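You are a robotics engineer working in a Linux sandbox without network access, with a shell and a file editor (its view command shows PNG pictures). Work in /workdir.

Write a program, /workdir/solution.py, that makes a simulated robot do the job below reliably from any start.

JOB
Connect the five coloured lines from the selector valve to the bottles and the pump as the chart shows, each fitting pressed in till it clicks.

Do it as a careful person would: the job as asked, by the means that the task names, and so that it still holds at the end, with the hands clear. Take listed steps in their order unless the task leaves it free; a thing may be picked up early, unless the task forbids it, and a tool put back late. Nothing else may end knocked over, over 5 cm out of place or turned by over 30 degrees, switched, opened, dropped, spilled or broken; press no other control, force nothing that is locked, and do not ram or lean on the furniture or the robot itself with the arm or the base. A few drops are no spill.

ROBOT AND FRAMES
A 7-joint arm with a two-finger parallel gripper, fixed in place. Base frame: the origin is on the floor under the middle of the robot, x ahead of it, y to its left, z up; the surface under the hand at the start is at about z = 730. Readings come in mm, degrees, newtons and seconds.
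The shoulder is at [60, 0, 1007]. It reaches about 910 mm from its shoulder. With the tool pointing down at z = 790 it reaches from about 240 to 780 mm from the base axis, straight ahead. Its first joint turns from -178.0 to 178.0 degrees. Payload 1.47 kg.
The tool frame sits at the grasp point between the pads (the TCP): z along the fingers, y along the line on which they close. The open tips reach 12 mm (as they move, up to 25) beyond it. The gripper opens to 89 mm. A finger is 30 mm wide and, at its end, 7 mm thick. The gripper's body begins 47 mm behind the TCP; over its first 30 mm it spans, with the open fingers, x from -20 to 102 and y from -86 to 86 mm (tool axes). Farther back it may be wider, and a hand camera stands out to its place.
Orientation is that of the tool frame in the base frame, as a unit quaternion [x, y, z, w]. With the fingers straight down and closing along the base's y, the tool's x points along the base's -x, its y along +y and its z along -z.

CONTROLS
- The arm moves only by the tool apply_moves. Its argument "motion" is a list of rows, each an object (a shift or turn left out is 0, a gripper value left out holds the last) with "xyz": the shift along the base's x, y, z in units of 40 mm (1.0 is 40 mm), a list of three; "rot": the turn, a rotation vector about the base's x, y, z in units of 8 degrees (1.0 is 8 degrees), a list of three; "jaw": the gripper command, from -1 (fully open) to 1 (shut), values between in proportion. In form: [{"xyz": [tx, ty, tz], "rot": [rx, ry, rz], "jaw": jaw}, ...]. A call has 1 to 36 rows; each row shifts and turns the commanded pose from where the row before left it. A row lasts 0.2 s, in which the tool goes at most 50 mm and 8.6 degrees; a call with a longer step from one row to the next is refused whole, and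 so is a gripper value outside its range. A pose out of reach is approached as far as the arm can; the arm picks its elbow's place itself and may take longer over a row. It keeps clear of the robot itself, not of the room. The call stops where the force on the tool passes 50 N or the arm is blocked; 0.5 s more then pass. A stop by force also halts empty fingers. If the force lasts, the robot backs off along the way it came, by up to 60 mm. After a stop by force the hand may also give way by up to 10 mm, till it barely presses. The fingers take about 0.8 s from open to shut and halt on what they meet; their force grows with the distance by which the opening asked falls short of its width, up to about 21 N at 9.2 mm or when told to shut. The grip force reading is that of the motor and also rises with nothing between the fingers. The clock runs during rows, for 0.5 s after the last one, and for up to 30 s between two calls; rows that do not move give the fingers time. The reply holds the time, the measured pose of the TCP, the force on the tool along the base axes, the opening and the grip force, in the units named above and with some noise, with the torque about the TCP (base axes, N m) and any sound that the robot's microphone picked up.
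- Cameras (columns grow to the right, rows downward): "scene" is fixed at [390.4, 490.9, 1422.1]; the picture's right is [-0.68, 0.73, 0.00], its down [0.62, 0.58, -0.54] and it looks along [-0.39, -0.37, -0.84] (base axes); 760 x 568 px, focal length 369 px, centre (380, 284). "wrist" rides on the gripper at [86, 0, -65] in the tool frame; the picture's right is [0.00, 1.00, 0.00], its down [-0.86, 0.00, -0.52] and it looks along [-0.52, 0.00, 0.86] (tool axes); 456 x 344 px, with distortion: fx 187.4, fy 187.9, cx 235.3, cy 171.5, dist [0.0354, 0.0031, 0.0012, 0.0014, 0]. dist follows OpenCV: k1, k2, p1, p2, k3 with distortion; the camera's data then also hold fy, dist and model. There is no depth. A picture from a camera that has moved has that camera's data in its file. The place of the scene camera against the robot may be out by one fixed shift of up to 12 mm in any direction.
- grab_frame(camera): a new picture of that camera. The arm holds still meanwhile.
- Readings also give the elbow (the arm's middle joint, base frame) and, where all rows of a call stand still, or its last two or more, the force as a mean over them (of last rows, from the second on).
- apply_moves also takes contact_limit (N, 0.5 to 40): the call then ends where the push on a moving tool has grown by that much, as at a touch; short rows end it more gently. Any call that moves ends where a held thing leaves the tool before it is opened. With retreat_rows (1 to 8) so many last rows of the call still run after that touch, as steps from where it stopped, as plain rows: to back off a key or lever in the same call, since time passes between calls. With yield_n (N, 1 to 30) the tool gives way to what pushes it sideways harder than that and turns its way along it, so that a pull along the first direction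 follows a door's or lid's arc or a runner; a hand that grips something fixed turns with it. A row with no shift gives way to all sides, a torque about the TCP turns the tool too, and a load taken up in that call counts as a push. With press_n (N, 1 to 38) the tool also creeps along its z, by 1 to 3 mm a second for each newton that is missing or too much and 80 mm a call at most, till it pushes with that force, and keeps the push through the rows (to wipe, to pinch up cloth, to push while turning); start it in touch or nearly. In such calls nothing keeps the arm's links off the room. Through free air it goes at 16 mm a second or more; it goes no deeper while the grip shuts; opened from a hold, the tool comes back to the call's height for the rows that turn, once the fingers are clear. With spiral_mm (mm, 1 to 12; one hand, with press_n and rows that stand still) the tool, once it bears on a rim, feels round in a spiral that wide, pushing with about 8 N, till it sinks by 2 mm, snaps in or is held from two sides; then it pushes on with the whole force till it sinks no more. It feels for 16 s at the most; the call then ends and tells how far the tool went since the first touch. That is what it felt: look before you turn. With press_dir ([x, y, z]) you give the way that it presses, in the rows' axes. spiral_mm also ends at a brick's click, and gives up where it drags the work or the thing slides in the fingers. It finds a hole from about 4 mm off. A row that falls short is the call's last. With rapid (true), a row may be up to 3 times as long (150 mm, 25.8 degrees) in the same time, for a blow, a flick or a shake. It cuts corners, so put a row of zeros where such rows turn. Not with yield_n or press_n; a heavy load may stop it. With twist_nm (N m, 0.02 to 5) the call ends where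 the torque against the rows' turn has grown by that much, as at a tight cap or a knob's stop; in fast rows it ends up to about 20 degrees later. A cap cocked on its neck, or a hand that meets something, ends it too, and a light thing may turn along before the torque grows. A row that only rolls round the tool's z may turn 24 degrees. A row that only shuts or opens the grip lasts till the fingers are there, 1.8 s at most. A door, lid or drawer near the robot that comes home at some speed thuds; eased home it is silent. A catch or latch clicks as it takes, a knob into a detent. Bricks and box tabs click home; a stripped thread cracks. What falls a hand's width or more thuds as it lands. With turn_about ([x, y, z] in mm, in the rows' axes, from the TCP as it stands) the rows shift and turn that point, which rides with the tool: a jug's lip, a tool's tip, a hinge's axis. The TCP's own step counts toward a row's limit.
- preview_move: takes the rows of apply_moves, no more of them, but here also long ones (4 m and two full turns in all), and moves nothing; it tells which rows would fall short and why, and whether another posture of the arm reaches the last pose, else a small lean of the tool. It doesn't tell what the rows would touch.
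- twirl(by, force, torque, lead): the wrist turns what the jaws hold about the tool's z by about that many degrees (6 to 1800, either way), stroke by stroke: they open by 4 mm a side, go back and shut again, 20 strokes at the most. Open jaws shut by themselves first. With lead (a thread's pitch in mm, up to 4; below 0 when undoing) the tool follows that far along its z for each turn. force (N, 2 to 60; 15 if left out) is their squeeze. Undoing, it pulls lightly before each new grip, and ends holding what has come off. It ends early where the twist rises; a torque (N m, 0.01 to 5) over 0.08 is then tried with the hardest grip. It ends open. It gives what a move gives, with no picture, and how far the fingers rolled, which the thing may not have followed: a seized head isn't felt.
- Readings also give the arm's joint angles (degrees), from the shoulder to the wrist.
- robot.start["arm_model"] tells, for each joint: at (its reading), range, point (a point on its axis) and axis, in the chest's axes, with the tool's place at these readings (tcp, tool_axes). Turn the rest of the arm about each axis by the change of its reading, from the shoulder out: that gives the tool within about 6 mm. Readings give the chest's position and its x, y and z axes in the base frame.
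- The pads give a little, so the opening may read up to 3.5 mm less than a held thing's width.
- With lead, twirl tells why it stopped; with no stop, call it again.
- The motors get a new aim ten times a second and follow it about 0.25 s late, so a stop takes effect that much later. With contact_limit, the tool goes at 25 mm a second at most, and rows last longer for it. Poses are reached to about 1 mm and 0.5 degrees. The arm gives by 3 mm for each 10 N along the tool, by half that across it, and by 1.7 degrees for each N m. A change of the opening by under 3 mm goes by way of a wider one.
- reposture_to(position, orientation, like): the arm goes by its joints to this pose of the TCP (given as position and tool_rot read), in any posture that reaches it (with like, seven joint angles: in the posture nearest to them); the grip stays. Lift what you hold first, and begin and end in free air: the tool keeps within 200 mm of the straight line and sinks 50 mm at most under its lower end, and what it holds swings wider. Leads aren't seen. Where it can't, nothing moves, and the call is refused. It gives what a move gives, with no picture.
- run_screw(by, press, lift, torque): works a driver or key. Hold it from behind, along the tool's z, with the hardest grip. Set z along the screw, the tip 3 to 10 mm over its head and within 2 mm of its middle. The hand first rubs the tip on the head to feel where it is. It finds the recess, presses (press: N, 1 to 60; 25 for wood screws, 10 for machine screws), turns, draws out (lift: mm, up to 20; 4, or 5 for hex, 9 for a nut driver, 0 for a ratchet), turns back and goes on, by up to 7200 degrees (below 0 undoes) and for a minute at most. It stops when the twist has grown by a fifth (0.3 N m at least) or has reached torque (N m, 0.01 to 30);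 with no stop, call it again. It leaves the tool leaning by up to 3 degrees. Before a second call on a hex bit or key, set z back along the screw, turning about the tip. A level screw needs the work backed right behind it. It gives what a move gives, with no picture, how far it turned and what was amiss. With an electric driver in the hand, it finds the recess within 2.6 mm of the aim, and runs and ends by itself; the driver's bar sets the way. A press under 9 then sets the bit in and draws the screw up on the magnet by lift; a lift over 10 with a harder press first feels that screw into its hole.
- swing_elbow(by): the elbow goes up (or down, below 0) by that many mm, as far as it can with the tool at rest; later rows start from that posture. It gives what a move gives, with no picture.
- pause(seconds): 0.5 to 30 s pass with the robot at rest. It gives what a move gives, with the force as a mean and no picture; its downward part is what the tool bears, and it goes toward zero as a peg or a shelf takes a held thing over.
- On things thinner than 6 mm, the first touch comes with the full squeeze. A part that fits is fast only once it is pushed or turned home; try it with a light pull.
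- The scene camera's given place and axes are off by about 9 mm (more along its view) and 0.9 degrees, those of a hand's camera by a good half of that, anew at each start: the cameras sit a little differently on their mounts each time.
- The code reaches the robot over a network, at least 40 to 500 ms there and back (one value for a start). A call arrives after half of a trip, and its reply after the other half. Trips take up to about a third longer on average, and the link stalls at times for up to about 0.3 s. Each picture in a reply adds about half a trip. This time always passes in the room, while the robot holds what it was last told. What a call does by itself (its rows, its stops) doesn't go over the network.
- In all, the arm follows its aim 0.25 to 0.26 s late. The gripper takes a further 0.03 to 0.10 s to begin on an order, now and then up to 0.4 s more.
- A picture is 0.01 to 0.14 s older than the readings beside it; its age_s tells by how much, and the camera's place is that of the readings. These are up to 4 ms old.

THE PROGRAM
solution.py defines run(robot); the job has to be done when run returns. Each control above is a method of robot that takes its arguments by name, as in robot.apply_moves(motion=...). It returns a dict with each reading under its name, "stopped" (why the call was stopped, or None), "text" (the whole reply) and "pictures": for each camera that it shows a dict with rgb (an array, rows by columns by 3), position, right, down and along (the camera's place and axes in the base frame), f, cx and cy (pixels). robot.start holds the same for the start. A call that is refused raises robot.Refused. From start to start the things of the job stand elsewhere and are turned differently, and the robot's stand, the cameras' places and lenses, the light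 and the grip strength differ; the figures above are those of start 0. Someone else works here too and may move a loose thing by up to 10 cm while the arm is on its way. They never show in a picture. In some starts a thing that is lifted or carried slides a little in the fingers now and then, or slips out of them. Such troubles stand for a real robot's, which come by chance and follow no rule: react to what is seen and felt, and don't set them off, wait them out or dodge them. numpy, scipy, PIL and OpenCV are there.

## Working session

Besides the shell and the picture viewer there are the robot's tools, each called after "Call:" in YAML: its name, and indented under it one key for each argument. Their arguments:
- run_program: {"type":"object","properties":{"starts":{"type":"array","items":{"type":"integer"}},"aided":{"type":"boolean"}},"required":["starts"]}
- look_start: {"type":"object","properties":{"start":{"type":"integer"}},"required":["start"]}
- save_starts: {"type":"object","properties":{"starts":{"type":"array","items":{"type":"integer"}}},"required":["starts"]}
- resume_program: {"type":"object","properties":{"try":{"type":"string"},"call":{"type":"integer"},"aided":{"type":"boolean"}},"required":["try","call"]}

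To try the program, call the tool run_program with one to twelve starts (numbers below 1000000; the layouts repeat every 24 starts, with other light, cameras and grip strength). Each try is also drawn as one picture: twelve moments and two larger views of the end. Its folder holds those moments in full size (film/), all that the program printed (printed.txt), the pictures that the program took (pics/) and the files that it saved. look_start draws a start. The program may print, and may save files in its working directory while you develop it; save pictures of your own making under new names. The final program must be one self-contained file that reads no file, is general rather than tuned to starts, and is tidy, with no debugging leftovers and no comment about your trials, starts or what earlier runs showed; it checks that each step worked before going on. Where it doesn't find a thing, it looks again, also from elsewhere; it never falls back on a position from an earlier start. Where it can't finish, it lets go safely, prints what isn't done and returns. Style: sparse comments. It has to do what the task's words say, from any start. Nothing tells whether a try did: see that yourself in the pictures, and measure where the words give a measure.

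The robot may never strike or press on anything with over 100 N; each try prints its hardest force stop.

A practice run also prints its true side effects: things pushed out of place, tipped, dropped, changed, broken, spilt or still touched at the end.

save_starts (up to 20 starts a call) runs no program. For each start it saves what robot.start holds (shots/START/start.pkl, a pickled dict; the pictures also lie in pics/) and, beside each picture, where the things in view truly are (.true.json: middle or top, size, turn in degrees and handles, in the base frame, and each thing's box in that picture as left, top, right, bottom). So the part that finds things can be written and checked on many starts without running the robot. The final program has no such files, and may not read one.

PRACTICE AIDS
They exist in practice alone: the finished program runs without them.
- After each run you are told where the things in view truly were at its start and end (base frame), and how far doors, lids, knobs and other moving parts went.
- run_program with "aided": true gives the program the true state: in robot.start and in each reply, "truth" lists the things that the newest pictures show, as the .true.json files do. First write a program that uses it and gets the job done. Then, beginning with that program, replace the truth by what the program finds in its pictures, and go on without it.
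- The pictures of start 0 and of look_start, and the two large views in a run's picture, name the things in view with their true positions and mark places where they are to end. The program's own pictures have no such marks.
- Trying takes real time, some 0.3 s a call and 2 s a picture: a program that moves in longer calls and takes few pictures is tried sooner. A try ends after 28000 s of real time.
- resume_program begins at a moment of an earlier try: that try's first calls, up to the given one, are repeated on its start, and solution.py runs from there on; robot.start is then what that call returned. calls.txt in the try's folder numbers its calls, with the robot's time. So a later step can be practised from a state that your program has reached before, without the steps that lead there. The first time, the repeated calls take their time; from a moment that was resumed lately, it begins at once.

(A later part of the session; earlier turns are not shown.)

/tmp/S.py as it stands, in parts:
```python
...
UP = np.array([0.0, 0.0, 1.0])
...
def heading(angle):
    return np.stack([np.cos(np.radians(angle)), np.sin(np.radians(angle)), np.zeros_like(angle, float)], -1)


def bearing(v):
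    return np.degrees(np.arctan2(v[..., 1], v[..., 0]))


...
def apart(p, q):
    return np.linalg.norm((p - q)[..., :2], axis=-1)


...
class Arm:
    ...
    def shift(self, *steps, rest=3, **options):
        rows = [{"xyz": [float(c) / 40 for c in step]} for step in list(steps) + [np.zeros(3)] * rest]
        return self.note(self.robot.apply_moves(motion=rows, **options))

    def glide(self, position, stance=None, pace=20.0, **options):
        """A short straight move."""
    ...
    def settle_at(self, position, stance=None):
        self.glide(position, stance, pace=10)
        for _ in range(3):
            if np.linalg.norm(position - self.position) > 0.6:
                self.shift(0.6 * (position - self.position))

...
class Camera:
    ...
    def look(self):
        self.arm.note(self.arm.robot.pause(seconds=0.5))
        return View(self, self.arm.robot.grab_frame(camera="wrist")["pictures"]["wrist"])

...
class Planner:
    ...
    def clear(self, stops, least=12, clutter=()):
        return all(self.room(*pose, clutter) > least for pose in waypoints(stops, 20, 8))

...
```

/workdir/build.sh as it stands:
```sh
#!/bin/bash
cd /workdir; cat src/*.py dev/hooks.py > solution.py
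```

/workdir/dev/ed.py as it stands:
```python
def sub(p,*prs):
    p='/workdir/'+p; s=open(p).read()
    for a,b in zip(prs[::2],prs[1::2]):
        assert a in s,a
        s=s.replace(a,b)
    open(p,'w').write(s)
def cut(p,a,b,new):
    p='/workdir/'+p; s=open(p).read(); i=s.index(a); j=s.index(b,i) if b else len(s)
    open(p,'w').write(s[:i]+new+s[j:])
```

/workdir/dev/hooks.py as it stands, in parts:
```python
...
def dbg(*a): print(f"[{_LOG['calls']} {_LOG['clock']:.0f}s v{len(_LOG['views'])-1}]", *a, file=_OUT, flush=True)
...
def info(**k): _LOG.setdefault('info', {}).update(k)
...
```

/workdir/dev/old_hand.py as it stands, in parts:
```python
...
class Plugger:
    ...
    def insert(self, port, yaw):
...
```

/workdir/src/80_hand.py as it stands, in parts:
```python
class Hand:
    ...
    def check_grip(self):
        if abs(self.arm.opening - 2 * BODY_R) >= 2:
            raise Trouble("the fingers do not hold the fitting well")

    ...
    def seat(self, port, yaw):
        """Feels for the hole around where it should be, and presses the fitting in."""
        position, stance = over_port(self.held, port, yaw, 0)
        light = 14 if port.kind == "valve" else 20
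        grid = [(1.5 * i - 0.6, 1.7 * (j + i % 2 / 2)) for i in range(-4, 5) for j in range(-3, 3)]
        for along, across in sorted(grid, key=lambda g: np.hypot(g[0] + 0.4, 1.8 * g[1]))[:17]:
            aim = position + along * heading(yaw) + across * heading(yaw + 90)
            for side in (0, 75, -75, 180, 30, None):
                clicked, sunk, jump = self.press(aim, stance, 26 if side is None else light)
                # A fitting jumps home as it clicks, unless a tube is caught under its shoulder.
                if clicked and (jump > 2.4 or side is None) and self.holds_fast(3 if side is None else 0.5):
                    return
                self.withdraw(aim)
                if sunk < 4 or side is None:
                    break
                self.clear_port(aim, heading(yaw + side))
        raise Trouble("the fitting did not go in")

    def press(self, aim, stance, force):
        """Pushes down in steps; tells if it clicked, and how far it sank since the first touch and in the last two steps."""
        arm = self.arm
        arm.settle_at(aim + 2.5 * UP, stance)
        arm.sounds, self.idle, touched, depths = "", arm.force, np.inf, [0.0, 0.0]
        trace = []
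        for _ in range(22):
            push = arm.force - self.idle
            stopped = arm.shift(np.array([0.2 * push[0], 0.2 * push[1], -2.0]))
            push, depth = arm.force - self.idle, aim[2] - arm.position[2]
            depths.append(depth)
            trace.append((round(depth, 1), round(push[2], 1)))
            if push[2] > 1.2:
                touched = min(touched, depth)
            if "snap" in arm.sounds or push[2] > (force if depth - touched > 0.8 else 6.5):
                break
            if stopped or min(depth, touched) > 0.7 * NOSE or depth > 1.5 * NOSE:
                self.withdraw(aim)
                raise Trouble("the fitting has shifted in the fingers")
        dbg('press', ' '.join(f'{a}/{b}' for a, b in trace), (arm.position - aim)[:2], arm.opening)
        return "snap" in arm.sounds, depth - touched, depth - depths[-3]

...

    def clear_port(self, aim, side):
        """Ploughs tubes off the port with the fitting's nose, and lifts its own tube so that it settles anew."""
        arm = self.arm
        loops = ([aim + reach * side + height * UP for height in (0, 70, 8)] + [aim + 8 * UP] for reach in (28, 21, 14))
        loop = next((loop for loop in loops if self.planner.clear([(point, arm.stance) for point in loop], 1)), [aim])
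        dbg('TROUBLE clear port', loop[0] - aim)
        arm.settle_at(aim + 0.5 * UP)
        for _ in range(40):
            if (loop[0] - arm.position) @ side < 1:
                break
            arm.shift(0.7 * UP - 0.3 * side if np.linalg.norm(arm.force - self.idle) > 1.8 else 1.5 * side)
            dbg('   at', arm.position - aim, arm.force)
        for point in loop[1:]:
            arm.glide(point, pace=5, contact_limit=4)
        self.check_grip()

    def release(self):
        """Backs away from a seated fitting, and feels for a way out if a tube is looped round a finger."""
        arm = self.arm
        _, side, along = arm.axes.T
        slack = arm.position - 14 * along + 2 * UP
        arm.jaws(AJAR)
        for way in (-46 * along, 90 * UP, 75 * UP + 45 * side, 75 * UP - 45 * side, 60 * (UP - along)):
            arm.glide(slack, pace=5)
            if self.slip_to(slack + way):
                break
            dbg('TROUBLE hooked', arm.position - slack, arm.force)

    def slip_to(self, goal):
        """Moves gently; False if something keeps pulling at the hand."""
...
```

Call:
resume_program:
  try: "048_start4107"
  call: 999

```text
start 4107: the program ran to its end; ended at 2884 s after 733 calls; force stops 0; side effects: none; picture: runs/051_start4107/film.png
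truly, at the start (base frame, mm): red line middle [138.0, 409.0, 732.0]; red fitting middle [8.0, 560.0, 736.0], turned 41.0 degrees; red fitting middle [269.0, 258.0, 736.0], turned 41.0 degrees; white line middle [262.0, 456.0, 733.0]; white fitting middle [153.0, 624.0, 736.0], turned 37.0 degrees; white fitting middle [364.0, 284.0, 736.0], turned 32.0 degrees; yellow line middle [161.0, 459.0, 732.0]; yellow fitting middle [32.0, 612.0, 736.0], turned 40.0 degrees; yellow fitting middle [290.0, 307.0, 736.0], turned 40.0 degrees; blue line middle [206.0, 516.0, 732.0]; blue fitting middle [66.0, 657.0, 736.0], turned 44.0 degrees; blue fitting middle [346.0, 377.0, 736.0], turned 36.0 degrees; green line middle [237.0, 559.0, 732.0]; green fitting middle [104.0, 709.0, 736.0], turned 42.0 degrees; green fitting middle [369.0, 410.0, 736.0], turned 42.0 degrees
truly, at the end (base frame, mm): red line middle [324.0, 663.0, 879.0]; red fitting middle [225.0, 685.0, 850.0], turned 69.0 degrees; red fitting middle [290.0, 631.0, 800.0], turned -120.0 degrees; white line middle [334.0, 573.0, 822.0]; white fitting middle [357.0, 489.0, 840.0], turned 38.0 degrees; white fitting middle [334.0, 624.0, 801.0], turned 113.0 degrees; yellow line middle [428.0, 470.0, 860.0]; yellow fitting middle [341.0, 580.0, 800.0], turned 49.0 degrees; yellow fitting middle [423.0, 339.0, 850.0], turned -169.0 degrees; blue line middle [215.0, 681.0, 812.0]; blue fitting middle [165.0, 745.0, 850.0], turned 66.0 degrees; blue fitting middle [270.0, 591.0, 800.0], turned -80.0 degrees; green line middle [368.0, 481.0, 825.0]; green fitting middle [302.0, 560.0, 803.0], turned -133.0 degrees; green fitting middle [443.0, 453.0, 850.0], turned -121.0 degrees; line chart middle [493.0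, 687.0, 863.0], turned -61.0 degrees
```

```bash
cd /workdir && cat runs/051_start4107/dbg.txt | cut -c1-300; python3 dev/t_press.py runs/049_start4107 5 -0.4 0.5
```

```text
[6 1619s v-1] press -2.9/4.6 -2.7/7.4 [0.59 0.46] 12.9
[23 1647s v-1] press -1.6/2.4 -0.4/3.8 1.1/5.3 1.8/6.9 2.3/8.7 2.8/10.5 4.0/10.2 5.3/11.9 5.4/15.0 [-1.03 -0.77] 12.3
[30 1658s v-1] TROUBLE clear port [25.65 11.24  0.  ]
[35 1667s v-1]    at [0.07 0.43 2.7 ] [-1.27 -0.62  9.44]
[36 1668s v-1]    at [0.17 0.23 2.7 ] [-0.2   0.75  7.25]
[37 1670s v-1]    at [0.17 0.03 2.8 ] [0.18 0.89 5.78]
[38 1672s v-1]    at [-0.33 -0.87  2.7 ] [0.77 1.55 3.99]
[39 1673s v-1]    at [-0.63 -1.17  2.6 ] [-0.07  0.27  3.96]
[40 1675s v-1]    at [-0.33 -1.37  2.7 ] [-1.02  0.42  3.03]
[41 1676s v-1]    at [-0.43 -1.47  2.6 ] [-0.19  0.33  3.12]
[42 1678s v-1]    at [-1.33 -1.87  2.6 ] [0.54 0.68 2.39]
[43 1680s v-1]    at [-1.73 -1.97  2.8 ] [0.19 0.26 1.  ]
[44 1682s v-1]    at [-1.83 -1.87  3.7 ] [ 0.23  0.   -0.1 ]
[45 1683s v-1]    at [-2.53 -1.97  4.6 ] [-0.04 -0.11 -0.11]
[46 1685s v-1]    at [-2.63 -1.97  5.5 ] [ 0.05  0.43 -0.01]
[47 1687s v-1]    at [-2.63 -1.97  5.5 ] [ 0.21 -0.11 -0.14]
[48 1688s v-1]    at [-3.53 -2.47  6.4 ] [-0.29 -0.02  0.1 ]
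[49 1690s v-1]    at [-3.53 -2.47  6.5 ] [-0.07  0.22 -0.18]
[50 1692s v-1]    at [-4.13 -2.87  7.9 ] [-0.08  0.14 -0.04]
[51 1693s v-1]    at [-4.43 -3.27  8.8 ] [ 0.19 -0.12 -0.31]
[52 1695s v-1]    at [-4.33 -3.07  9.7 ] [ 0.14  0.13 -0.13]
[53 1696s v-1]    at [-4.33 -3.07  9.7 ] [-0.07  0.13 -0.14]
[54 1698s v-1]    at [-5.23 -3.77 10.8 ] [-0.2   0.01 -0.4 ]
[55 1700s v-1]    at [-5.23 -3.77 10.8 ] [-0.1   0.26 -0.03]
[56 1701s v-1]    at [-5.43 -3.57 11.6 ] [-0.05  0.16 -0.07]
[57 1703s v-1]    at [-6.23 -4.17 12.3 ] [-0.03  0.01 -0.23]
[58 1705s v-1]    at [-6.63 -3.27 12.4 ] [-0.11 -0.04 -0.2 ]
[59 1706s v-1]    at [-6.63 -3.17 13.7 ] [-0.31 -0.03 -0.67]
[60 1708s v-1]    at [-7.43 -3.77 14.6 ] [-0.18 -0.23 -0.05]
[61 1710s v-1]    at [-7.73 -3.87 15.9 ] [-0.36 -0.13 -0.2 ]
[62 1711s v-1]    at [-7.63 -3.87 16.6 ] [ 0.29  0.42 -0.11]
[63 1713s v-1]    at [-7.63 -3.87 16.6 ] [ 0.27 -0.18 -0.1 ]
[64 1715s v-1]    at [-8.13 -4.57 17.5 ] [-0.1   0.05  0.07]
[65 1716s v-1]    at [-8.33 -4.37 18.3 ] [-0.17  0.11 -0.26]
[66 1718s v-1]    at [-9.13 -4.97 19.2 ] [ 0.25  0.13 -0.06]
[67 1720s v-1]    at [-9.13 -4.97 20.2 ] [-0.16 -0.17  0.05]
[68 1721s v-1]    at [-9.03 -5.07 21.  ] [-0.02  0.27 -0.33]
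[69 1723s v-1]    at [-9.73 -4.27 20.9 ] [ 0.2   0.09 -0.04]
[70 1724s v-1]    at [-9.63 -4.07 22.1 ] [-0.1   0.04 -0.15]
[71 1726s v-1]    at [-9.63 -4.07 22.1 ] [-0.08  0.05 -0.04]
[72 1728s v-1]    at [-10.53  -4.57  23.3 ] [ 0.   -0.22 -0.32]
[73 1729s v-1]    at [-10.73  -4.47  23.9 ] [-0.33 -0.19 -0.2 ]
[74 1731s v-1]    at [-10.83  -4.47  25.1 ] [ 0.08  0.1  -0.27]
[82 1750s v-1] press -2.6/2.7 -2.5/5.9 -2.3/9.4 [0.27 0.23] 12.3
[93 1768s v-1] press -2.8/3.1 -2.6/5.8 -2.5/8.9 [-0.35  0.37] 12.3
[105 1788s v-1] press -1.0/2.0 0.3/3.0 1.0/5.2 2.0/7.8 2.9/10.3 3.5/12.3 4.5/12.7 4.6/15.1 [-0.78 -0.56] 12.3
[110 1796s v-1] TROUBLE clear port [25.65 11.24  0.  ]
[113 1801s v-1]    at [-0.58 -0.26  0.6 ] [-0.34  0.56  0.91]
[114 1803s v-1]    at [-0.38 -0.36  0.7 ] [-2.07  0.46  0.3 ]
[115 1804s v-1]    at [ 0.22 -0.16  0.8 ] [-2.29 -0.85  0.47]
[116 1806s v-1]    at [0.22 0.24 1.6 ] [-1.99 -1.54 -0.34]
[117 1808s v-1]    at [0.52 0.34 3.1 ] [-0.11 -0.24 -0.26]
[118 1809s v-1]    at [1.62 0.74 2.9 ] [-1.35 -0.76 -0.06]
[119 1811s v-1]    at [1.62 0.64 2.9 ] [-0.06 -0.23  0.01]
[120 1813s v-1]    at [1.92 0.64 2.9 ] [-2.11  0.31 -0.16]
[121 1814s v-1]    at [1.92 0.64 2.9 ] [-2.38  0.63 -0.39]
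[122 1816s v-1]    at [2.82 1.04 4.2 ] [-0.41  0.03  0.14]
[123 1818s v-1]    at [4.42 1.24 4.1 ] [-0.09  0.06 -0.31]
[124 1819s v-1]    at [6.12 2.24 4.  ] [-0.05  0.19 -0.39]
[125 1821s v-1]    at [6.62 3.14 4.1 ] [ 0.13 -0.07 -0.13]
[126 1823s v-1]    at [7.42 3.64 4.2 ] [-0.13 -0.03  0.02]
[127 1824s v-1]    at [9.02 3.74 4.3 ] [-0.11 -0.05 -0.11]
[128 1826s v-1]    at [10.62  4.84  4.1 ] [ 0.24  0.08 -0.17]
[129 1828s v-1]    at [11.52  5.44  4.  ] [-0.1 -0.1  0. ]
[130 1829s v-1]    at [14.02  5.74  4.3 ] [0.08 0.02 0.04]
[131 1831s v-1]    at [14.92  6.24  4.1 ] [ 0.13  0.15 -0.13]
[132 1833s v-1]    at [16.72  7.34  4.2 ] [-0.04  0.13  0.07]
[133 1834s v-1]    at [17.52  7.74  5.2 ] [-0.2   0.06 -0.23]
[134 1836s v-1]    at [19.22  8.74  5.1 ] [ 0.11  0.37 -0.17]
[135 1838s v-1]    at [20.62  8.74  5.  ] [ 0.21  0.08 -0.24]
[136 1839s v-1]    at [22.52 10.14  5.2 ] [-0.11 -0.04 -0.01]
[137 1841s v-1]    at [23.32 10.64  5.1 ] [-0.11 -0.01  0.05]
[138 1843s v-1]    at [25.22 10.44  4.1 ] [-0.26 -0.05 -0.25]
[152 1872s v-1] press -2.1/1.8 0.8/2.3 1.4/4.2 1.8/5.2 2.6/6.9 3.4/10.0 4.1/10.2 4.8/12.0 5.1/15.4 [-0.98 -0.86] 12.3
[157 1880s v-1] TROUBLE clear port [-4.22 27.68  0.  ]
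[161 1887s v-1]    at [-0.08  0.14  0.9 ] [-1.65 -2.29  1.68]
[162 1888s v-1]    at [ 0.02 -0.16  1.9 ] [-1.91  0.2  -0.46]
[163 1890s v-1]    at [ 0.12 -0.36  1.9 ] [-0.81  2.1  -0.2 ]
[164 1892s v-1]    at [-0.08 -0.06  2.7 ] [-1.18  2.63 -0.02]
[165 1893s v-1]    at [ 0.82 -0.86  3.5 ] [0.07 0.02 0.02]
[166 1895s v-1]    at [ 0.92 -0.86  4.4 ] [ 0.    0.1  -0.28]
[167 1897s v-1]    at [ 1.32 -1.56  5.3 ] [-0.07  0.26  0.04]
[168 1898s v-1]    at [ 1.32 -1.56  5.4 ] [-0.01  0.02 -0.28]
[169 1900s v-1]    at [ 1.22 -1.66  6.3 ] [-0.13  0.06 -0.3 ]
[170 1902s v-1]    at [ 1.22 -1.66  7.2 ] [ 0.09  0.11 -0.32]
[171 1903s v-1]    at [ 1.12 -1.56  7.2 ] [-0.13  0.12  0.  ]
[172 1905s v-1]    at [ 1.62 -2.66  8.2 ] [-0.18  0.2   0.01]
[173 1906s v-1]    at [ 1.02 -2.86  9.1 ] [-0.41  0.06 -0.26]
[174 1908s v-1]    at [ 1.02 -2.86  9.2 ] [-0.2   0.05 -0.57]
[175 1910s v-1]    at [ 1.42 -3.76 10.1 ] [-0.23  0.05 -0.19]
[176 1912s v-1]    at [ 1.32 -4.06 10.9 ] [ 0.01  0.4  -0.14]
[177 1913s v-1]    at [ 1.32 -3.76 11.9 ] [ 0.07 -0.04 -0.49]
[178 1915s v-1]    at [ 1.32 -3.66 12.8 ] [ 0.19  0.24 -0.22]
[179 1916s v-1]    at [ 1.02 -5.16 12.8 ] [-0.08  0.04  0.08]
[180 1918s v-1]    at [ 1.12 -5.06 13.8 ] [-0.04 -0.09 -0.27]
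[181 1920s v-1]    at [ 0.92 -5.56 15.1 ] [-0.04 -0.11 -0.02]
[182 1921s v-1]    at [ 0.92 -5.56 15.1 ] [ 0.22  0.01 -0.02]
[183 1923s v-1]    at [ 1.52 -6.46 16.1 ] [ 0.22  0.04 -0.18]
[184 1925s v-1]    at [ 0.52 -7.06 17.  ] [-0.36  0.15 -0.26]
[185 1926s v-1]    at [ 0.52 -7.06 17.  ] [-0.18  0.17  0.02]
[186 1928s v-1]    at [ 0.52 -6.76 17.8 ] [-0.01  0.16 -0.02]
[187 1930s v-1]    at [ 0.72 -6.86 18.8 ] [-0.01 -0.03  0.14]
[188 1931s v-1]    at [ 1.22 -7.66 19.9 ] [ 0.06 -0.07  0.03]
[189 1933s v-1]    at [ 1.22 -7.66 20.8 ] [ 0.   -0.27 -0.26]
[190 1934s v-1]    at [ 1.32 -7.66 20.8 ] [ 0.13  0.1  -0.25]
[191 1936s v-1]    at [ 1.22 -7.86 21.5 ] [-0.06  0.11 -0.22]
[192 1938s v-1]    at [ 0.72 -9.26 22.7 ] [0.18 0.32 0.13]
[193 1939s v-1]    at [ 1.02 -9.16 23.5 ] [-0.08  0.08 -0.1 ]
[194 1941s v-1]    at [ 0.82 -9.06 24.6 ] [ 0.01  0.04 -0.33]
[195 1943s v-1]    at [ 1.42 -9.86 25.5 ] [ 0.12 -0.06  0.26]
[196 1944s v-1]    at [  1.42 -10.16  26.6 ] [-0.13  0.08  0.24]
[197 1946s v-1]    at [  1.32 -10.06  27.3 ] [ 0.16 -0.3  -0.33]
[198 1948s v-1]    at [  0.72 -10.56  27.4 ] [-0.1  -0.04 -0.13]
[199 1949s v-1]    at [  0.72 -10.56  27.4 ] [-0.18 -0.21  0.14]
[200 1951s v-1]    at [  0.72 -10.46  28.4 ] [-0.13  0.18 -0.05]
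[215 1981s v-1] press -1.6/2.3 -0.2/4.1 1.2/5.8 2.0/7.5 2.7/9.6 3.3/11.3 4.5/13.4 4.8/14.7 [-1.08 -0.76] 12.3
[220 1989s v-1] TROUBLE clear port [ 17.49 -21.86   0.  ]
[225 1998s v-1]    at [ 0.02 -0.06  1.9 ] [-0.23 -1.26  6.44]
[226 1999s v-1]    at [0.02 0.34 1.9 ] [-0.54 -2.34  5.31]
[227 2001s v-1]    at [0.02 0.34 2.1 ] [ 0.33 -2.12  3.9 ]
[228 2002s v-1]    at [-0.08  0.54  2.3 ] [-0.02 -2.02  2.76]
[229 2004s v-1]    at [-0.18  0.54  2.3 ] [ 0.3 -1.7  2.6]
[230 2006s v-1]    at [-0.78  1.54  2.9 ] [-0.1  -0.75  1.18]
[231 2008s v-1]    at [-1.28  2.24  2.7 ] [ 0.32 -0.09  0.88]
[232 2009s v-1]    at [-1.28  2.24  2.7 ] [ 0.23 -0.1   0.28]
[233 2011s v-1]    at [-2.28  1.84  4.  ] [ 0.15  0.15 -0.21]
[234 2012s v-1]    at [-2.98  2.64  4.9 ] [-0.2   0.3  -0.12]
[235 2014s v-1]    at [-2.88  2.54  5.9 ] [-0.21 -0.18 -0.09]
[236 2016s v-1]    at [-2.98  2.44  6.7 ] [ 0.13 -0.01  0.07]
[237 2017s v-1]    at [-2.68  2.64  7.5 ] [ 0.01 -0.08 -0.3 ]
[238 2019s v-1]    at [-3.58  3.34  7.6 ] [-0.21  0.11 -0.06]
[239 2021s v-1]    at [-3.88  4.14  9.  ] [ 0.04 -0.14  0.15]
[240 2022s v-1]    at [-3.88  4.14  9.1 ] [ 0.28 -0.22  0.18]
[241 2024s v-1]    at [-3.98  4.34 10.  ] [-0.09 -0.11  0.04]
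[242 2026s v-1]    at [-3.78  4.14 10.8 ] [-0.07  0.09 -0.08]
[243 2027s v-1]    at [-3.78  4.34 11.9 ] [-0.23  0.04  0.05]
[244 2029s v-1]    at [-3.78  4.34 11.9 ] [ 0.    0.1  -0.23]
[245 2031s v-1]    at [-5.28  4.44 12.8 ] [ 0.12 -0.07  0.09]
[246 2032s v-1]    at [-5.18  4.44 13.8 ] [ 0.1  -0.02 -0.33]
[247 2034s v-1]    at [-5.28  4.94 13.9 ] [-0.18 -0.04 -0.19]
[248 2035s v-1]    at [-5.68  5.34 14.7 ] [ 0.05  0.03 -0.21]
[249 2037s v-1]    at [-6.08  5.94 15.6 ] [-0.38 -0.14 -0.06]
[250 2039s v-1]    at [-6.08  6.14 16.4 ] [ 0.4  -0.29 -0.05]
[251 2040s v-1]    at [-6.08  6.14 16.4 ] [-0.14  0.25  0.  ]
[252 2042s v-1]    at [-6.18  6.04 17.4 ] [ 0.06  0.02 -0.06]
[253 2044s v-1]    at [-6.68  5.54 18.5 ] [-0.11 -0.09 -0.18]
[254 2045s v-1]    at [-6.68  5.44 18.5 ] [-0.25 -0.14  0.21]
[255 2047s v-1]    at [-7.38  6.24 19.5 ] [ 0.14  0.1  -0.12]
[256 2049s v-1]    at [-6.78  6.94 20.2 ] [ 0.    0.14 -0.52]
[257 2050s v-1]    at [-7.88  7.14 20.4 ] [ 0.21  0.02 -0.03]
[258 2052s v-1]    at [-7.88  6.94 21.6 ] [0.04 0.09 0.09]
[259 2054s v-1]    at [-7.88  7.04 22.3 ] [ 0.09 -0.12 -0.11]
[260 2055s v-1]    at [-7.08  7.74 23.5 ] [ 0.05  0.36 -0.12]
[261 2057s v-1]    at [-7.08  7.74 23.4 ] [ 0.22 -0.05 -0.13]
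[262 2058s v-1]    at [-8.38  8.14 24.4 ] [-0.24  0.07 -0.03]
[263 2060s v-1]    at [-8.08  7.84 25.4 ] [-0.13  0.13 -0.01]
[264 2062s v-1]    at [-8.68  8.34 26.3 ] [-0.13  0.27 -0.16]
[278 2090s v-1] press -1.7/1.6 -0.8/3.2 0.9/5.6 1.9/7.0 2.5/9.6 3.3/10.8 4.1/11.4 4.5/14.0 [0.72 0.14] 12.7
[284 2100s v-1] TROUBLE clear port [-25.65 -11.24   0.  ]
[288 2107s v-1]    at [-0.48 -0.26  0.2 ] [1.99 1.79 0.69]
[289 2109s v-1]    at [-0.38 -0.16  1.1 ] [ 0.56  0.37 -0.76]
[290 2110s v-1]    at [-0.38 -0.16  1.1 ] [-0.28  0.42 -0.61]
[291 2112s v-1]    at [-0.28 -0.26  2.2 ] [ 0.13 -0.08  0.12]
[292 2114s v-1]    at [0.42 0.54 3.2 ] [-0.02 -0.24  0.09]
[293 2115s v-1]    at [0.42 0.54 3.2 ] [-0.13  0.25 -0.27]
[294 2117s v-1]    at [0.52 0.44 4.2 ] [-0.34  0.09 -0.39]
[295 2119s v-1]    at [0.42 0.44 5.3 ] [-0.38 -0.29 -0.05]
[296 2120s v-1]    at [1.32 1.04 6.2 ] [-0.08  0.14 -0.13]
[297 2122s v-1]    at [1.42 0.84 7.2 ] [ 0.02 -0.07  0.22]
[298 2124s v-1]    at [1.42 0.84 7.2 ] [ 0.05  0.25 -0.2 ]
[299 2125s v-1]    at [1.22 0.84 8.3 ] [ 0.14  0.12 -0.13]
[300 2127s v-1]    at [2.22 1.64 9.  ] [-0.06 -0.08 -0.01]
[301 2128s v-1]    at [2.22 1.64 9.  ] [0.   0.25 0.11]
[302 2130s v-1]    at [ 3.02  1.94 10.  ] [-0.12  0.41 -0.13]
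[303 2132s v-1]    at [ 3.42  1.04 10.7 ] [-0.07  0.01 -0.01]
[304 2134s v-1]    at [ 3.42  1.04 10.8 ] [ 0.11  0.07 -0.17]
[305 2135s v-1]    at [ 3.32  1.34 12.  ] [-0.06  0.04 -0.08]
[306 2137s v-1]    at [ 4.32  1.94 13.2 ] [ 0.31  0.21 -0.16]
[307 2138s v-1]    at [ 4.12  1.84 14.3 ] [-0.16  0.15  0.06]
[308 2140s v-1]    at [ 5.02  2.34 15.3 ] [-0.13  0.23 -0.55]
[309 2142s v-1]    at [ 5.72  1.74 15.1 ] [-0.23  0.02 -0.26]
[310 2143s v-1]    at [ 5.62  1.54 15.8 ] [ 0.17 -0.02  0.07]
[311 2145s v-1]    at [ 5.02  2.54 16.9 ] [-0.1  -0.17 -0.46]
[312 2147s v-1]    at [ 5.02  2.54 16.9 ] [-0.13 -0.11 -0.43]
[313 2148s v-1]    at [ 6.52  2.34 18.  ] [ 0.12 -0.07 -0.04]
[314 2150s v-1]    at [ 6.52  2.34 18.  ] [-0.19 -0.27 -0.06]
[315 2152s v-1]    at [ 6.32  2.14 18.8 ] [0.14 0.16 0.11]
[316 2153s v-1]    at [ 7.02  2.54 20.  ] [-0.1  -0.01 -0.15]
[317 2155s v-1]    at [ 7.12  2.54 21.  ] [0.21 0.28 0.03]
[318 2157s v-1]    at [ 8.02  3.24 20.9 ] [-0.16  0.15  0.09]
[319 2158s v-1]    at [ 8.72  2.94 21.8 ] [-0.1  -0.1  -0.25]
[320 2160s v-1]    at [ 8.92  2.84 22.8 ] [-0.2  -0.42 -0.17]
[321 2161s v-1]    at [ 8.92  2.84 22.9 ] [ 0.16  0.05 -0.45]
[322 2163s v-1]    at [ 8.72  3.24 23.9 ] [-0.17 -0.02  0.08]
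[323 2165s v-1]    at [ 9.42  3.64 23.8 ] [-0.01  0.14 -0.14]
[324 2166s v-1]    at [ 9.62  3.44 24.9 ] [ 0.13 -0.09 -0.19]
[325 2168s v-1]    at [ 9.52  3.24 25.6 ] [-0.17  0.05 -0.13]
[326 2170s v-1]    at [10.42  4.04 26.9 ] [ 0.1  -0.06 -0.03]
[327 2171s v-1]    at [10.42  3.94 27.5 ] [-0.06 -0.17 -0.09]
[341 2200s v-1] heard snap
[341 2200s v-1] press -1.9/2.0 -0.2/3.6 1.2/5.2 2.0/7.5 2.8/9.2 3.2/9.8 4.7/11.3 5.1/12.0 6.9/13.9 [-0.58 -0.06] 12.7
[348 2212s v-1] heard pop
[348 2212s v-1] TROUBLE clear port [16.59 22.55  0.  ]
[352 2218s v-1]    at [-0.38  0.04  0.7 ] [-1.26 -2.49  2.89]
[353 2220s v-1]    at [-0.28 -0.06  0.8 ] [-1.4  -1.74  1.22]
[354 2222s v-1]    at [-0.18 -0.26  1.7 ] [-0.52 -0.33 -0.5 ]
[355 2223s v-1]    at [0.02 0.14 1.8 ] [-0.79 -2.28  0.49]
[356 2225s v-1]    at [0.02 0.14 1.8 ] [-0.66 -2.48  0.15]
[357 2227s v-1]    at [-0.28  0.14  3.1 ] [0.03 0.24 0.  ]
[358 2228s v-1]    at [0.82 1.14 2.9 ] [-0.03  0.14 -0.12]
[359 2230s v-1]    at [2.02 2.64 3.  ] [-0.08 -0.24  0.39]
[360 2232s v-1]    at [1.82 3.94 3.  ] [ 0.05  0.11 -0.26]
[361 2233s v-1]    at [3.62 5.24 3.2 ] [-0.07  0.12  0.  ]
[362 2235s v-1]    at [4.52 6.64 3.5 ] [-0.23  0.27  0.14]
[363 2236s v-1]    at [4.82 7.94 3.4 ] [-0.2  -0.25 -0.2 ]
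[364 2238s v-1]    at [5.52 8.84 3.4 ] [ 0.02 -0.03 -0.06]
[365 2240s v-1]    at [ 7.22 10.14  3.6 ] [-0.1   0.13 -0.22]
[366 2241s v-1]    at [ 8.22 11.24  2.8 ] [ 0.13 -0.08  0.77]
[367 2243s v-1]    at [ 8.52 12.64  2.8 ] [ 0.14 -0.19  0.37]
[368 2245s v-1]    at [10.22 13.84  3.  ] [ 0.24 -0.01  0.22]
[369 2246s v-1]    at [11.22 15.24  3.1 ] [-0.27  0.23 -0.49]
[370 2248s v-1]    at [11.32 16.74  2.9 ] [-0.23 -0.04 -0.35]
[371 2250s v-1]    at [12.32 17.34  3.  ] [-0.2  -0.08 -0.37]
[372 2251s v-1]    at [13.22 18.14  3.  ] [-0.48  0.08 -0.59]
[373 2253s v-1]    at [14.82 19.14  3.  ] [ 0.02  0.11 -0.03]
[374 2254s v-1]    at [15.62 20.14  3.6 ] [-0.84  0.28  0.68]
[375 2256s v-1]    at [16.42 21.94  3.1 ] [-0.42  0.31  0.49]
[394 2294s v-1] press -1.0/1.7 0.2/3.5 1.5/5.0 2.1/7.0 2.9/9.3 3.4/10.7 4.4/13.5 4.8/15.4 5.3/17.0 5.8/19.5 5.8/22.5 5.9/25.2 6.1/26.2 [ 0.22 -0.46] 12.7
[410 2320s v-1] press -2.6/2.5 -2.3/6.3 -2.1/9.1 [0.7  0.58] 12.8
[420 2337s v-1] press -2.5/1.0 -2.5/4.6 -2.4/8.7 [-0.16  0.35] 12.8
[437 2365s v-1] press -1.2/1.7 0.7/3.4 1.4/5.3 2.2/6.8 2.6/8.5 4.4/10.3 4.6/11.3 5.0/14.5 [-0.9  -0.49] 12.8
[446 2380s v-1] TROUBLE clear port [25.65 11.24  0.  ]
[450 2387s v-1]    at [0.   0.11 0.7 ] [-3.54 -0.87  2.54]
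[451 2388s v-1]    at [ 0.   -0.09  0.7 ] [-1.36  1.66  0.42]
[452 2390s v-1]    at [ 0.   -0.09  1.  ] [-1.31  2.57 -0.67]
[453 2392s v-1]    at [-0.1  -0.39  2.4 ] [-1.19  2.85 -0.25]
[454 2393s v-1]    at [-0.1  -0.39  2.7 ] [-0.86  2.56 -0.51]
[455 2395s v-1]    at [-0.1  -1.59  3.9 ] [-0.21 -0.22 -0.02]
[456 2397s v-1]    at [ 0.8  -0.49  4.1 ] [ 0.05 -0.07  0.08]
[457 2398s v-1]    at [ 3.   -0.19  4.  ] [ 0.01  0.27 -0.18]
[458 2400s v-1]    at [3.7  0.41 4.  ] [ 0.34  0.07 -0.29]
[459 2402s v-1]    at [5.1  1.61 4.  ] [ 0.04 -0.3  -0.1 ]
[460 2403s v-1]    at [6.2  2.11 3.8 ] [0.12 0.2  0.05]
[461 2405s v-1]    at [8.   2.01 3.6 ] [ 0.11  0.1  -0.35]
[462 2406s v-1]    at [9.7  3.01 3.8 ] [ 0.33 -0.1  -0.25]
[463 2408s v-1]    at [10.8   2.71  3.8 ] [ 0.   -0.1  -0.14]
[464 2410s v-1]    at [12.    3.61  3.6 ] [ 0.13 -0.07 -0.21]
[465 2412s v-1]    at [13.7   4.61  3.5 ] [-0.2   0.16 -0.23]
[466 2413s v-1]    at [14.4   5.31  3.6 ] [0.11 0.2  0.27]
[467 2415s v-1]    at [16.9   5.91  2.8 ] [0.   0.19 0.22]
[468 2416s v-1]    at [17.6   6.51  2.9 ] [-0.41 -0.02  0.08]
[469 2418s v-1]    at [18.7   7.01  2.8 ] [-0.11 -0.13  0.17]
[470 2420s v-1]    at [20.3   8.31  4.1 ] [0.11 0.09 0.2 ]
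[471 2421s v-1]    at [20.8   8.71  3.9 ] [ 0.18  0.11 -0.04]
[472 2423s v-1]    at [23.4   9.61  3.9 ] [ 0.01 -0.14  0.02]
[473 2425s v-1]    at [24.3  10.01  4.  ] [-0.2  -0.07 -0.31]
[474 2426s v-1]    at [26.5  10.51  4.  ] [ 0.09  0.19 -0.08]
[486 2452s v-1] press -1.6/1.5 -0.3/3.3 1.2/5.0 1.6/6.5 2.6/9.1 3.4/10.9 4.7/12.5 5.1/14.9 [-0.4  -0.09] 12.4
[492 2462s v-1] TROUBLE clear port [-4.22 27.68  0.  ]
[495 2467s v-1]    at [ 0.   -0.09  0.8 ] [-2.46  0.62  1.9 ]
[496 2469s v-1]    at [ 0.   -0.09  0.9 ] [-2.42  1.05  1.17]
[497 2471s v-1]    at [ 0.   -0.19  1.  ] [-1.04  2.66 -0.77]
[498 2472s v-1]    at [ 0.1  -0.39  1.1 ] [-1.54  4.57 -0.19]
[499 2474s v-1]    at [-0.2  -0.49  2.4 ] [-1.1   4.91 -0.74]
[500 2476s v-1]    at [-0.2  -0.59  2.4 ] [-1.33  4.74 -0.59]
[501 2477s v-1]    at [ 1.   -2.09  4.3 ] [ 0.11 -0.18 -0.29]
[502 2479s v-1]    at [ 0.4  -0.79  4.1 ] [-0.3  -0.02 -0.38]
[503 2480s v-1]    at [-0.7   0.91  4.3 ] [-0.1   0.23  0.33]
[504 2482s v-1]    at [-0.5   2.31  4.1 ] [-0.03  0.36 -0.07]
[505 2484s v-1]    at [-0.1   3.51  4.2 ] [0.   0.19 0.14]
[506 2486s v-1]    at [-0.8   4.81  4.2 ] [ 0.17  0.14 -0.24]
[507 2487s v-1]    at [-0.5   6.61  4.4 ] [ 0.39  0.27 -0.06]
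[508 2489s v-1]    at [-1.1   7.41  4.3 ] [ 0.12  0.2  -0.04]
[509 2490s v-1]    at [-0.8   8.81  4.5 ] [ 0.04 -0.09 -0.2 ]
[510 2492s v-1]    at [-1.7  10.91  4.5 ] [-0.13  0.   -0.13]
[511 2494s v-1]    at [-1.5  12.91  3.4 ] [ 0.09  0.32 -0.34]
[512 2495s v-1]    at [-2.1  14.11  3.6 ] [-0.1   0.03  0.14]
[513 2497s v-1]    at [-1.6  15.81  4.1 ] [-0.24  0.15 -0.34]
[514 2499s v-1]    at [-2.5  17.01  4.2 ] [0.24 0.2  0.17]
[515 2500s v-1]    at [-1.9  18.11  4.1 ] [-0.22 -0.08  0.13]
[516 2502s v-1]    at [-2.6  19.61  4.3 ] [ 0.05 -0.3  -0.22]
[517 2504s v-1]    at [-3.6  21.11  4.4 ] [ 0.22 -0.03 -0.1 ]
[518 2505s v-1]    at [-3.3  23.01  4.3 ] [ 0.35 -0.38  0.36]
[519 2507s v-1]    at [-3.2  24.01  4.2 ] [ 0.27 -0.34  0.48]
[520 2509s v-1]    at [-2.9  25.41  4.6 ] [ 1.06 -1.82  2.12]
[521 2510s v-1]    at [-2.9  25.31  4.6 ] [ 0.5  -0.86  0.91]
[522 2512s v-1]    at [-3.3  26.11  4.8 ] [ 0.65 -2.75  0.67]
[523 2514s v-1]    at [-3.4  26.61  5.6 ] [ 0.82 -1.86 -0.63]
[524 2515s v-1]    at [-3.7  27.11  6.1 ] [ 0.48 -2.11 -0.9 ]
[538 2544s v-1] press -1.4/2.4 -0.5/3.8 1.3/5.3 1.8/7.4 2.4/8.6 3.2/10.5 4.2/11.4 4.6/13.7 5.2/16.7 [-0.6  -0.29] 12.9
[544 2554s v-1] TROUBLE clear port [ 17.49 -21.86   0.  ]
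[549 2562s v-1]    at [-0.3  -0.09  0.4 ] [-2.5   0.04  0.44]
[550 2564s v-1]    at [-0.5  -0.09  1.2 ] [-2.14 -1.1  -0.54]
[551 2566s v-1]    at [-0.4   0.21  1.9 ] [-2.38 -1.07 -0.68]
[552 2567s v-1]    at [-0.3   0.31  2.6 ] [-2.74 -1.07 -0.57]
[553 2569s v-1]    at [-0.3   0.31  2.7 ] [-2.62 -1.1  -0.38]
[554 2571s v-1]    at [-0.6   1.01  3.5 ] [-0.15 -0.23  0.03]
[555 2572s v-1]    at [-0.8   1.01  4.5 ] [-0.06 -0.16 -0.11]
[556 2574s v-1]    at [-0.7   1.01  5.5 ] [-0.31  0.04 -0.28]
[557 2576s v-1]    at [-1.2   1.91  6.3 ] [-0.22 -0.36 -0.33]
[558 2577s v-1]    at [-1.2   1.91  6.3 ] [-0.13  0.39  0.02]
[559 2579s v-1]    at [-1.2   1.71  7.6 ] [ 0.12  0.11 -0.36]
[560 2580s v-1]    at [-1.5   2.51  8.4 ] [ 0.07  0.22 -0.01]
[561 2582s v-1]    at [-0.5   3.41  9.6 ] [-0.13  0.47 -0.38]
[562 2584s v-1]    at [-0.5   3.41  9.6 ] [-0.12 -0.01 -0.28]
[563 2586s v-1]    at [-1.4   2.51 10.3 ] [-0.38 -0.06  0.  ]
[564 2587s v-1]    at [-2.1   3.51 11.5 ] [-0.26 -0.19 -0.22]
[565 2589s v-1]    at [-3.    2.91 11.3 ] [ 0.21 -0.05 -0.03]
[566 2590s v-1]    at [-2.    3.51 12.5 ] [ 0.01  0.05 -0.11]
[567 2592s v-1]    at [-2.5   4.41 13.4 ] [-0.2   0.34  0.02]
[568 2594s v-1]    at [-2.4   4.41 13.4 ] [-0.24 -0.04  0.02]
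[569 2595s v-1]    at [-3.3   3.71 14.2 ] [-0.24 -0.03  0.07]
[570 2597s v-1]    at [-3.9   4.51 15.1 ] [ 0.    0.31 -0.47]
[571 2599s v-1]    at [-3.8   4.51 15.1 ] [ 0.02  0.1  -0.42]
[572 2600s v-1]    at [-3.9   4.61 16.1 ] [-0.02 -0.17 -0.21]
[573 2602s v-1]    at [-4.    4.51 17.1 ] [-0.13 -0.05  0.07]
[574 2604s v-1]    at [-4.5   5.21 18.3 ] [ 0.05  0.1  -0.09]
[575 2605s v-1]    at [-5.    6.01 19.2 ] [ 0.19 -0.05 -0.01]
[576 2607s v-1]    at [-5.    6.01 19.1 ] [ 0.09  0.04 -0.19]
[577 2609s v-1]    at [-5.1   6.11 20.3 ] [ 0.14 -0.26  0.22]
[578 2610s v-1]    at [-5.    6.21 21.5 ] [ 0.05  0.07 -0.25]
[579 2612s v-1]    at [-5.5   6.91 21.2 ] [ 0.2   0.2  -0.01]
[580 2614s v-1]    at [-5.4   6.91 22.2 ] [ 0.06 -0.23  0.04]
[581 2615s v-1]    at [-5.6   7.11 23.3 ] [-0.03  0.31 -0.27]
[582 2617s v-1]    at [-5.6   6.91 24.  ] [-0.07 -0.01 -0.2 ]
[583 2619s v-1]    at [-5.5   6.91 24.  ] [ 0.01 -0.13 -0.05]
[584 2620s v-1]    at [-5.6   7.01 25.1 ] [-0.04  0.   -0.08]
[585 2622s v-1]    at [-6.1   8.01 24.8 ] [-0.02  0.32  0.02]
[586 2624s v-1]    at [-6.2   7.81 27.3 ] [-0.45  0.04 -0.14]
[587 2625s v-1]    at [-6.2   7.91 27.2 ] [-0.12 -0.13 -0.28]
[588 2627s v-1]    at [-6.1   8.01 28.1 ] [0.08 0.   0.18]
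[602 2656s v-1] press -1.2/1.8 0.3/4.0 1.5/5.0 2.3/7.4 2.9/9.1 3.7/11.0 4.9/12.1 5.0/13.7 5.4/16.8 [-0.7  -0.29] 12.6
[607 2664s v-1] TROUBLE clear port [-25.65 -11.24   0.  ]
[610 2669s v-1]    at [-0.3   0.01  0.7 ] [-2.63  0.93  1.48]
[611 2671s v-1]    at [-0.3   0.01  0.7 ] [-2.54  1.16  1.3 ]
[612 2672s v-1]    at [-0.1   0.11  0.8 ] [-3.33 -0.07  0.68]
[613 2674s v-1]    at [0.2  0.11 0.7 ] [-3.24  0.15 -0.67]
[614 2676s v-1]    at [0.3  0.11 0.8 ] [-3.27 -0.12 -0.46]
[615 2677s v-1]    at [0.3  0.21 0.8 ] [-3.44 -0.21 -0.58]
[616 2679s v-1]    at [0.5  0.01 2.4 ] [-3.36  0.01 -0.14]
[617 2681s v-1]    at [2.4  0.81 4.8 ] [-0.05 -0.05  0.05]
[618 2682s v-1]    at [ 0.7  -0.19  4.8 ] [0.03 0.29 0.06]
[619 2684s v-1]    at [-0.2  -0.69  4.6 ] [ 0.05  0.05 -0.21]
[620 2686s v-1]    at [-1.1  -1.19  4.7 ] [-0.34  0.06 -0.12]
[621 2687s v-1]    at [-2.3  -1.19  5.7 ] [-0.24 -0.19 -0.38]
[622 2689s v-1]    at [-4.3  -2.59  5.7 ] [ 0.21 -0.01  0.14]
[623 2690s v-1]    at [-5.5  -2.69  5.6 ] [-0.32  0.08 -0.19]
[624 2692s v-1]    at [-6.3  -3.19  5.5 ] [ 0.13 -0.01  0.14]
[625 2694s v-1]    at [-8.6  -3.49  5.2 ] [0.2  0.29 0.14]
[626 2696s v-1]    at [-9.2  -4.09  5.1 ] [ 0.17  0.1  -0.09]
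[627 2697s v-1]    at [-10.9   -4.99   5.4 ] [0.03 0.1  0.05]
[628 2699s v-1]    at [-12.3   -4.99   5.  ] [ 0.08 -0.36  0.08]
[629 2700s v-1]    at [-14.    -6.09   6.1 ] [0.21 0.06 0.02]
[630 2702s v-1]    at [-15.3   -5.79   5.8 ] [-0.04  0.23  0.06]
[631 2704s v-1]    at [-16.4   -7.89   5.6 ] [-0.01 -0.23  0.3 ]
[632 2705s v-1]    at [-18.5   -7.99   4.9 ] [ 0.17  0.04 -0.1 ]
[633 2707s v-1]    at [-19.2   -8.79   6.  ] [-0.05 -0.32  0.04]
[634 2709s v-1]    at [-20.6   -9.89   5.7 ] [ 0.06  0.04 -0.18]
[635 2710s v-1]    at [-21.3  -10.29   5.9 ] [ 0.52  0.2  -0.33]
[636 2712s v-1]    at [-23.9  -10.99   5.5 ] [ 0.19  0.2  -0.16]
[637 2714s v-1]    at [-25.4  -11.99   5.9 ] [ 0.16 -0.06 -0.05]
[650 2741s v-1] heard snap
[650 2741s v-1] press -1.3/1.7 -0.2/3.4 1.1/3.5 2.0/7.0 2.7/8.6 3.5/9.9 4.4/10.8 5.5/12.0 5.7/14.6 [-1.1   0.11] 12.4
[655 2749s v-1] heard pop
[655 2749s v-1] TROUBLE clear port [16.59 22.55  0.  ]
[659 2756s v-1]    at [-0.4   0.21  0.6 ] [-3.88  1.22  1.3 ]
[660 2758s v-1]    at [-0.5   0.21  0.5 ] [-2.34  1.24  1.33]
[661 2759s v-1]    at [-0.5   0.11  0.6 ] [-1.34  3.12 -0.35]
[662 2761s v-1]    at [-0.5   0.11  0.6 ] [-0.82  3.04 -0.44]
[663 2763s v-1]    at [-0.5  -0.09  1.9 ] [-1.02  3.69 -0.6 ]
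[664 2764s v-1]    at [ 0.6  -1.59  4.  ] [-0.55  0.05 -0.04]
[665 2766s v-1]    at [ 0.8  -0.39  4.1 ] [-0.26  0.1   0.14]
[666 2768s v-1]    at [1.9  0.61 4.6 ] [-0.35  0.17  0.95]
[667 2769s v-1]    at [2.8  2.71 4.9 ] [-0.56  0.69  1.9 ]
[668 2771s v-1]    at [2.8  2.81 4.9 ] [-0.45  0.33  1.83]
[669 2773s v-1]    at [2.3  1.81 5.2 ] [-0.02  0.42  1.1 ]
[670 2774s v-1]    at [3.2  2.71 5.5 ] [-0.19  0.14  1.17]
[671 2776s v-1]    at [4.2  3.71 5.2 ] [-0.1   0.44  1.26]
[672 2778s v-1]    at [4.4  5.41 5.7 ] [-0.36  0.08  1.41]
[673 2779s v-1]    at [5.9  7.31 5.7 ] [-0.24  0.64  1.69]
[674 2781s v-1]    at [5.6  6.91 6.3 ] [-0.27  0.38  1.93]
[675 2782s v-1]    at [4.9  6.51 7.2 ] [ 0.12  0.22 -0.45]
[676 2784s v-1]    at [6.5  7.51 6.8 ] [-0.26  0.17  0.12]
[677 2786s v-1]    at [7.4  8.31 6.9 ] [-0.12  0.05 -0.23]
[678 2787s v-1]    at [ 8.6  10.11  6.9 ] [ 0.21 -0.1   0.07]
[679 2789s v-1]    at [ 9.4  10.51  6.7 ] [ 0.04  0.08 -0.52]
[680 2791s v-1]    at [ 9.5  12.01  6.7 ] [-0.04 -0.16  0.05]
[681 2792s v-1]    at [11.5  13.61  6.8 ] [0.06 0.1  0.01]
[682 2794s v-1]    at [11.8  14.81  6.1 ] [-0.2   0.12 -0.09]
[683 2796s v-1]    at [12.7  16.51  6.1 ] [ 0.    0.25 -0.09]
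[684 2798s v-1]    at [13.5  17.01  6.2 ] [-0.32  0.09 -0.2 ]
[685 2799s v-1]    at [14.4  18.31  6.8 ] [-0.36  0.06 -0.27]
[686 2801s v-1]    at [15.6  19.41  6.6 ] [-0.18 -0.04 -0.11]
[687 2803s v-1]    at [16.7  20.81  6.9 ] [0.08 0.2  0.13]
[688 2804s v-1]    at [17.5  21.81  7.  ] [-0.21  0.09 -0.07]
[703 2835s v-1] heard snap
[703 2835s v-1] press -1.1/1.8 0.1/3.1 1.2/4.4 1.7/5.6 2.8/8.8 4.6/10.1 4.8/12.0 5.4/14.4 5.8/16.3 6.2/18.3 7.2/19.1 [-0.8  -0.29] 12.4
[712 2850s v-1] pull [-0.68  0.04 -4.05] 2.3
[718 2860s v-1] home [ 0.8  -0.12 10.74] 1.1
[733 2883s v1] real time 1509 cpu 3 MB 108
```

```bash
cd /workdir && cp -r src dev/src_a && python3 - <<'E'
import sys; sys.path.insert(0,'dev')
from ed import *
p='src/80_hand.py'
cut(p,'    def clear_port(self, aim, side):','    def release(self):','''    def clear_port(self, aim, side):
        """Lifts the fitting so that its tube settles anew, then comes in low and ploughs other tubes off the port."""
        arm = self.arm

        def farthest(way):
            ends = (aim + reach * way for reach in (28, 21, 14))
            return next((end for end in ends if self.planner.clear([(p, arm.stance) for p in (aim, end, end + 70 * UP)], 1)), aim)

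        dbg('TROUBLE clear port', farthest(-side) - aim, farthest(side) - aim)
        arm.settle_at(aim + 0.5 * UP)
        self.plough(farthest(-side))
        for point in (arm.position + 70 * UP, arm.position):
            arm.glide(point, pace=5, contact_limit=4)
        self.plough(farthest(side))
        self.plough(aim)
        info(step='plough'); self.camera.look()
        self.check_grip()

    def plough(self, goal):
        """Skims toward the goal, a little higher wherever the nose catches."""
        arm = self.arm
        for _ in range(60):
            if apart(goal, arm.position) < 1.5:
                break
            way = heading(bearing(goal - arm.position))
            arm.shift(0.7 * UP - 0.3 * way if np.linalg.norm(arm.force - self.idle) > 1.8 else 1.5 * way)
        dbg('   at', arm.position - goal, arm.force)

''')
sub(p,'''        light = 14 if port.kind == "valve" else 20
''','''        self.idle, light = self.arm.force, 14 if port.kind == "valve" else 20
''')
sub(p,'''        arm.sounds, self.idle, touched, depths = "", arm.force, np.inf, [0.0, 0.0]''','''        arm.sounds, touched, depths = "", np.inf, [0.0, 0.0]''')
sub(p,'jump > 2.4','jump > 2.9')
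E
python3 dev/t_press.py runs/049_start4107 5 -0.4 0.5; grep -h "\] pull" runs/04[4579]*/dbg.txt | awk '{print $NF}' | sort -n | uniq -c | tr '\n' ' '; grep -l "clear port" runs/*/dbg.txt
```

```text
      1 -0.1      18 0.0     107 0.1      56 0.2      11 0.3       6 0.4       6 0.5       2 0.6       5 0.7       6 0.8       1 0.9       7 1.0       2 1.1       3 1.2       2 1.3       1 1.4       1 1.5       1 1.8       1 2.1 runs/034_start4011/dbg.txt
runs/035_start4011/dbg.txt
runs/036_start34/dbg.txt
runs/051_start4107/dbg.txt
```

Call:
resume_program:
  try: "048_start4107"
  call: 999

```text
start 4107: the program ran to its end; ended at 1936 s after 196 calls; force stops 0; side effects: none; picture: runs/052_start4107/film.png
truly, at the start (base frame, mm): red line middle [138.0, 409.0, 732.0]; red fitting middle [8.0, 560.0, 736.0], turned 41.0 degrees; red fitting middle [269.0, 258.0, 736.0], turned 41.0 degrees; white line middle [262.0, 456.0, 733.0]; white fitting middle [153.0, 624.0, 736.0], turned 37.0 degrees; white fitting middle [364.0, 284.0, 736.0], turned 32.0 degrees; yellow line middle [161.0, 459.0, 732.0]; yellow fitting middle [32.0, 612.0, 736.0], turned 40.0 degrees; yellow fitting middle [290.0, 307.0, 736.0], turned 40.0 degrees; blue line middle [206.0, 516.0, 732.0]; blue fitting middle [66.0, 657.0, 736.0], turned 44.0 degrees; blue fitting middle [346.0, 377.0, 736.0], turned 36.0 degrees; green line middle [237.0, 559.0, 732.0]; green fitting middle [104.0, 709.0, 736.0], turned 42.0 degrees; green fitting middle [369.0, 410.0, 736.0], turned 42.0 degrees
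truly, at the end (base frame, mm): red line middle [324.0, 662.0, 879.0]; red fitting middle [225.0, 685.0, 850.0], turned 69.0 degrees; red fitting middle [290.0, 631.0, 800.0], turned -120.0 degrees; white line middle [340.0, 582.0, 826.0]; white fitting middle [357.0, 489.0, 840.0], turned 38.0 degrees; white fitting middle [335.0, 624.0, 801.0], turned 113.0 degrees; yellow line middle [428.0, 470.0, 860.0]; yellow fitting middle [341.0, 580.0, 800.0], turned 49.0 degrees; yellow fitting middle [423.0, 339.0, 850.0], turned -169.0 degrees; blue line middle [218.0, 677.0, 816.0]; blue fitting middle [165.0, 745.0, 850.0], turned 66.0 degrees; blue fitting middle [270.0, 592.0, 800.0], turned -81.0 degrees; green line middle [368.0, 482.0, 829.0]; green fitting middle [302.0, 560.0, 800.0], turned -134.0 degrees; green fitting middle [443.0, 453.0, 850.0], turned -122.0 degrees; line chart middle [493.0, 687.0, 863.0], turned -61.0 degrees
```

```bash
cd /workdir && cat runs/052_start4107/dbg.txt | cut -c1-200 | head -60
```

```text
[5 1617s v-1] press -2.9/7.5 [-0.05  0.66] 12.9
[13 1630s v-1] press -2.8/7.1 [-0.16 -0.17] 12.9
[22 1645s v-1] press -3.0/4.7 -2.7/8.4 [-0.18  0.08] 12.9
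[30 1658s v-1] press -2.9/6.1 -2.8/8.4 [-0.21  0.14] 12.9
[37 1670s v-1] press -2.8/5.9 -2.8/7.4 [-0.43  0.38] 12.9
[45 1683s v-1] press -3.2/7.7 [0.31 0.25] 12.9
[58 1705s v-1] heard snap
[58 1705s v-1] press -0.8/3.1 0.5/4.3 1.2/6.0 1.8/8.1 2.7/9.7 4.1/10.8 4.8/12.6 5.6/14.2 [-0.33 -0.38] 12.4
[66 1718s v-1] heard pop
[66 1718s v-1] TROUBLE clear port [-25.65 -11.24   0.  ] [25.65 11.24  0.  ]
[97 1770s v-1]    at [1.42 0.25 4.3 ] [ 0.44 -0.1  -0.13]
[135 1838s v-1]    at [-0.17 -0.52  5.5 ] [-0.6  -0.15  0.75]
[152 1866s v-1]    at [1.07 0.82 5.1 ] [-0.08 -0.07 -0.12]
[164 1885s v0] heard snap
[164 1885s v0] press -1.3/2.2 0.4/3.8 1.3/6.3 1.9/7.7 2.9/9.6 5.8/8.1 [ 0.17 -0.08] 12.4
[174 1901s v0] pull [-0.51 -1.06 -2.33] 0.1
[181 1913s v0] home [-0.15 -1.58 11.8 ] -1.6
[196 1936s v2] real time 268 cpu 1 MB 108
```

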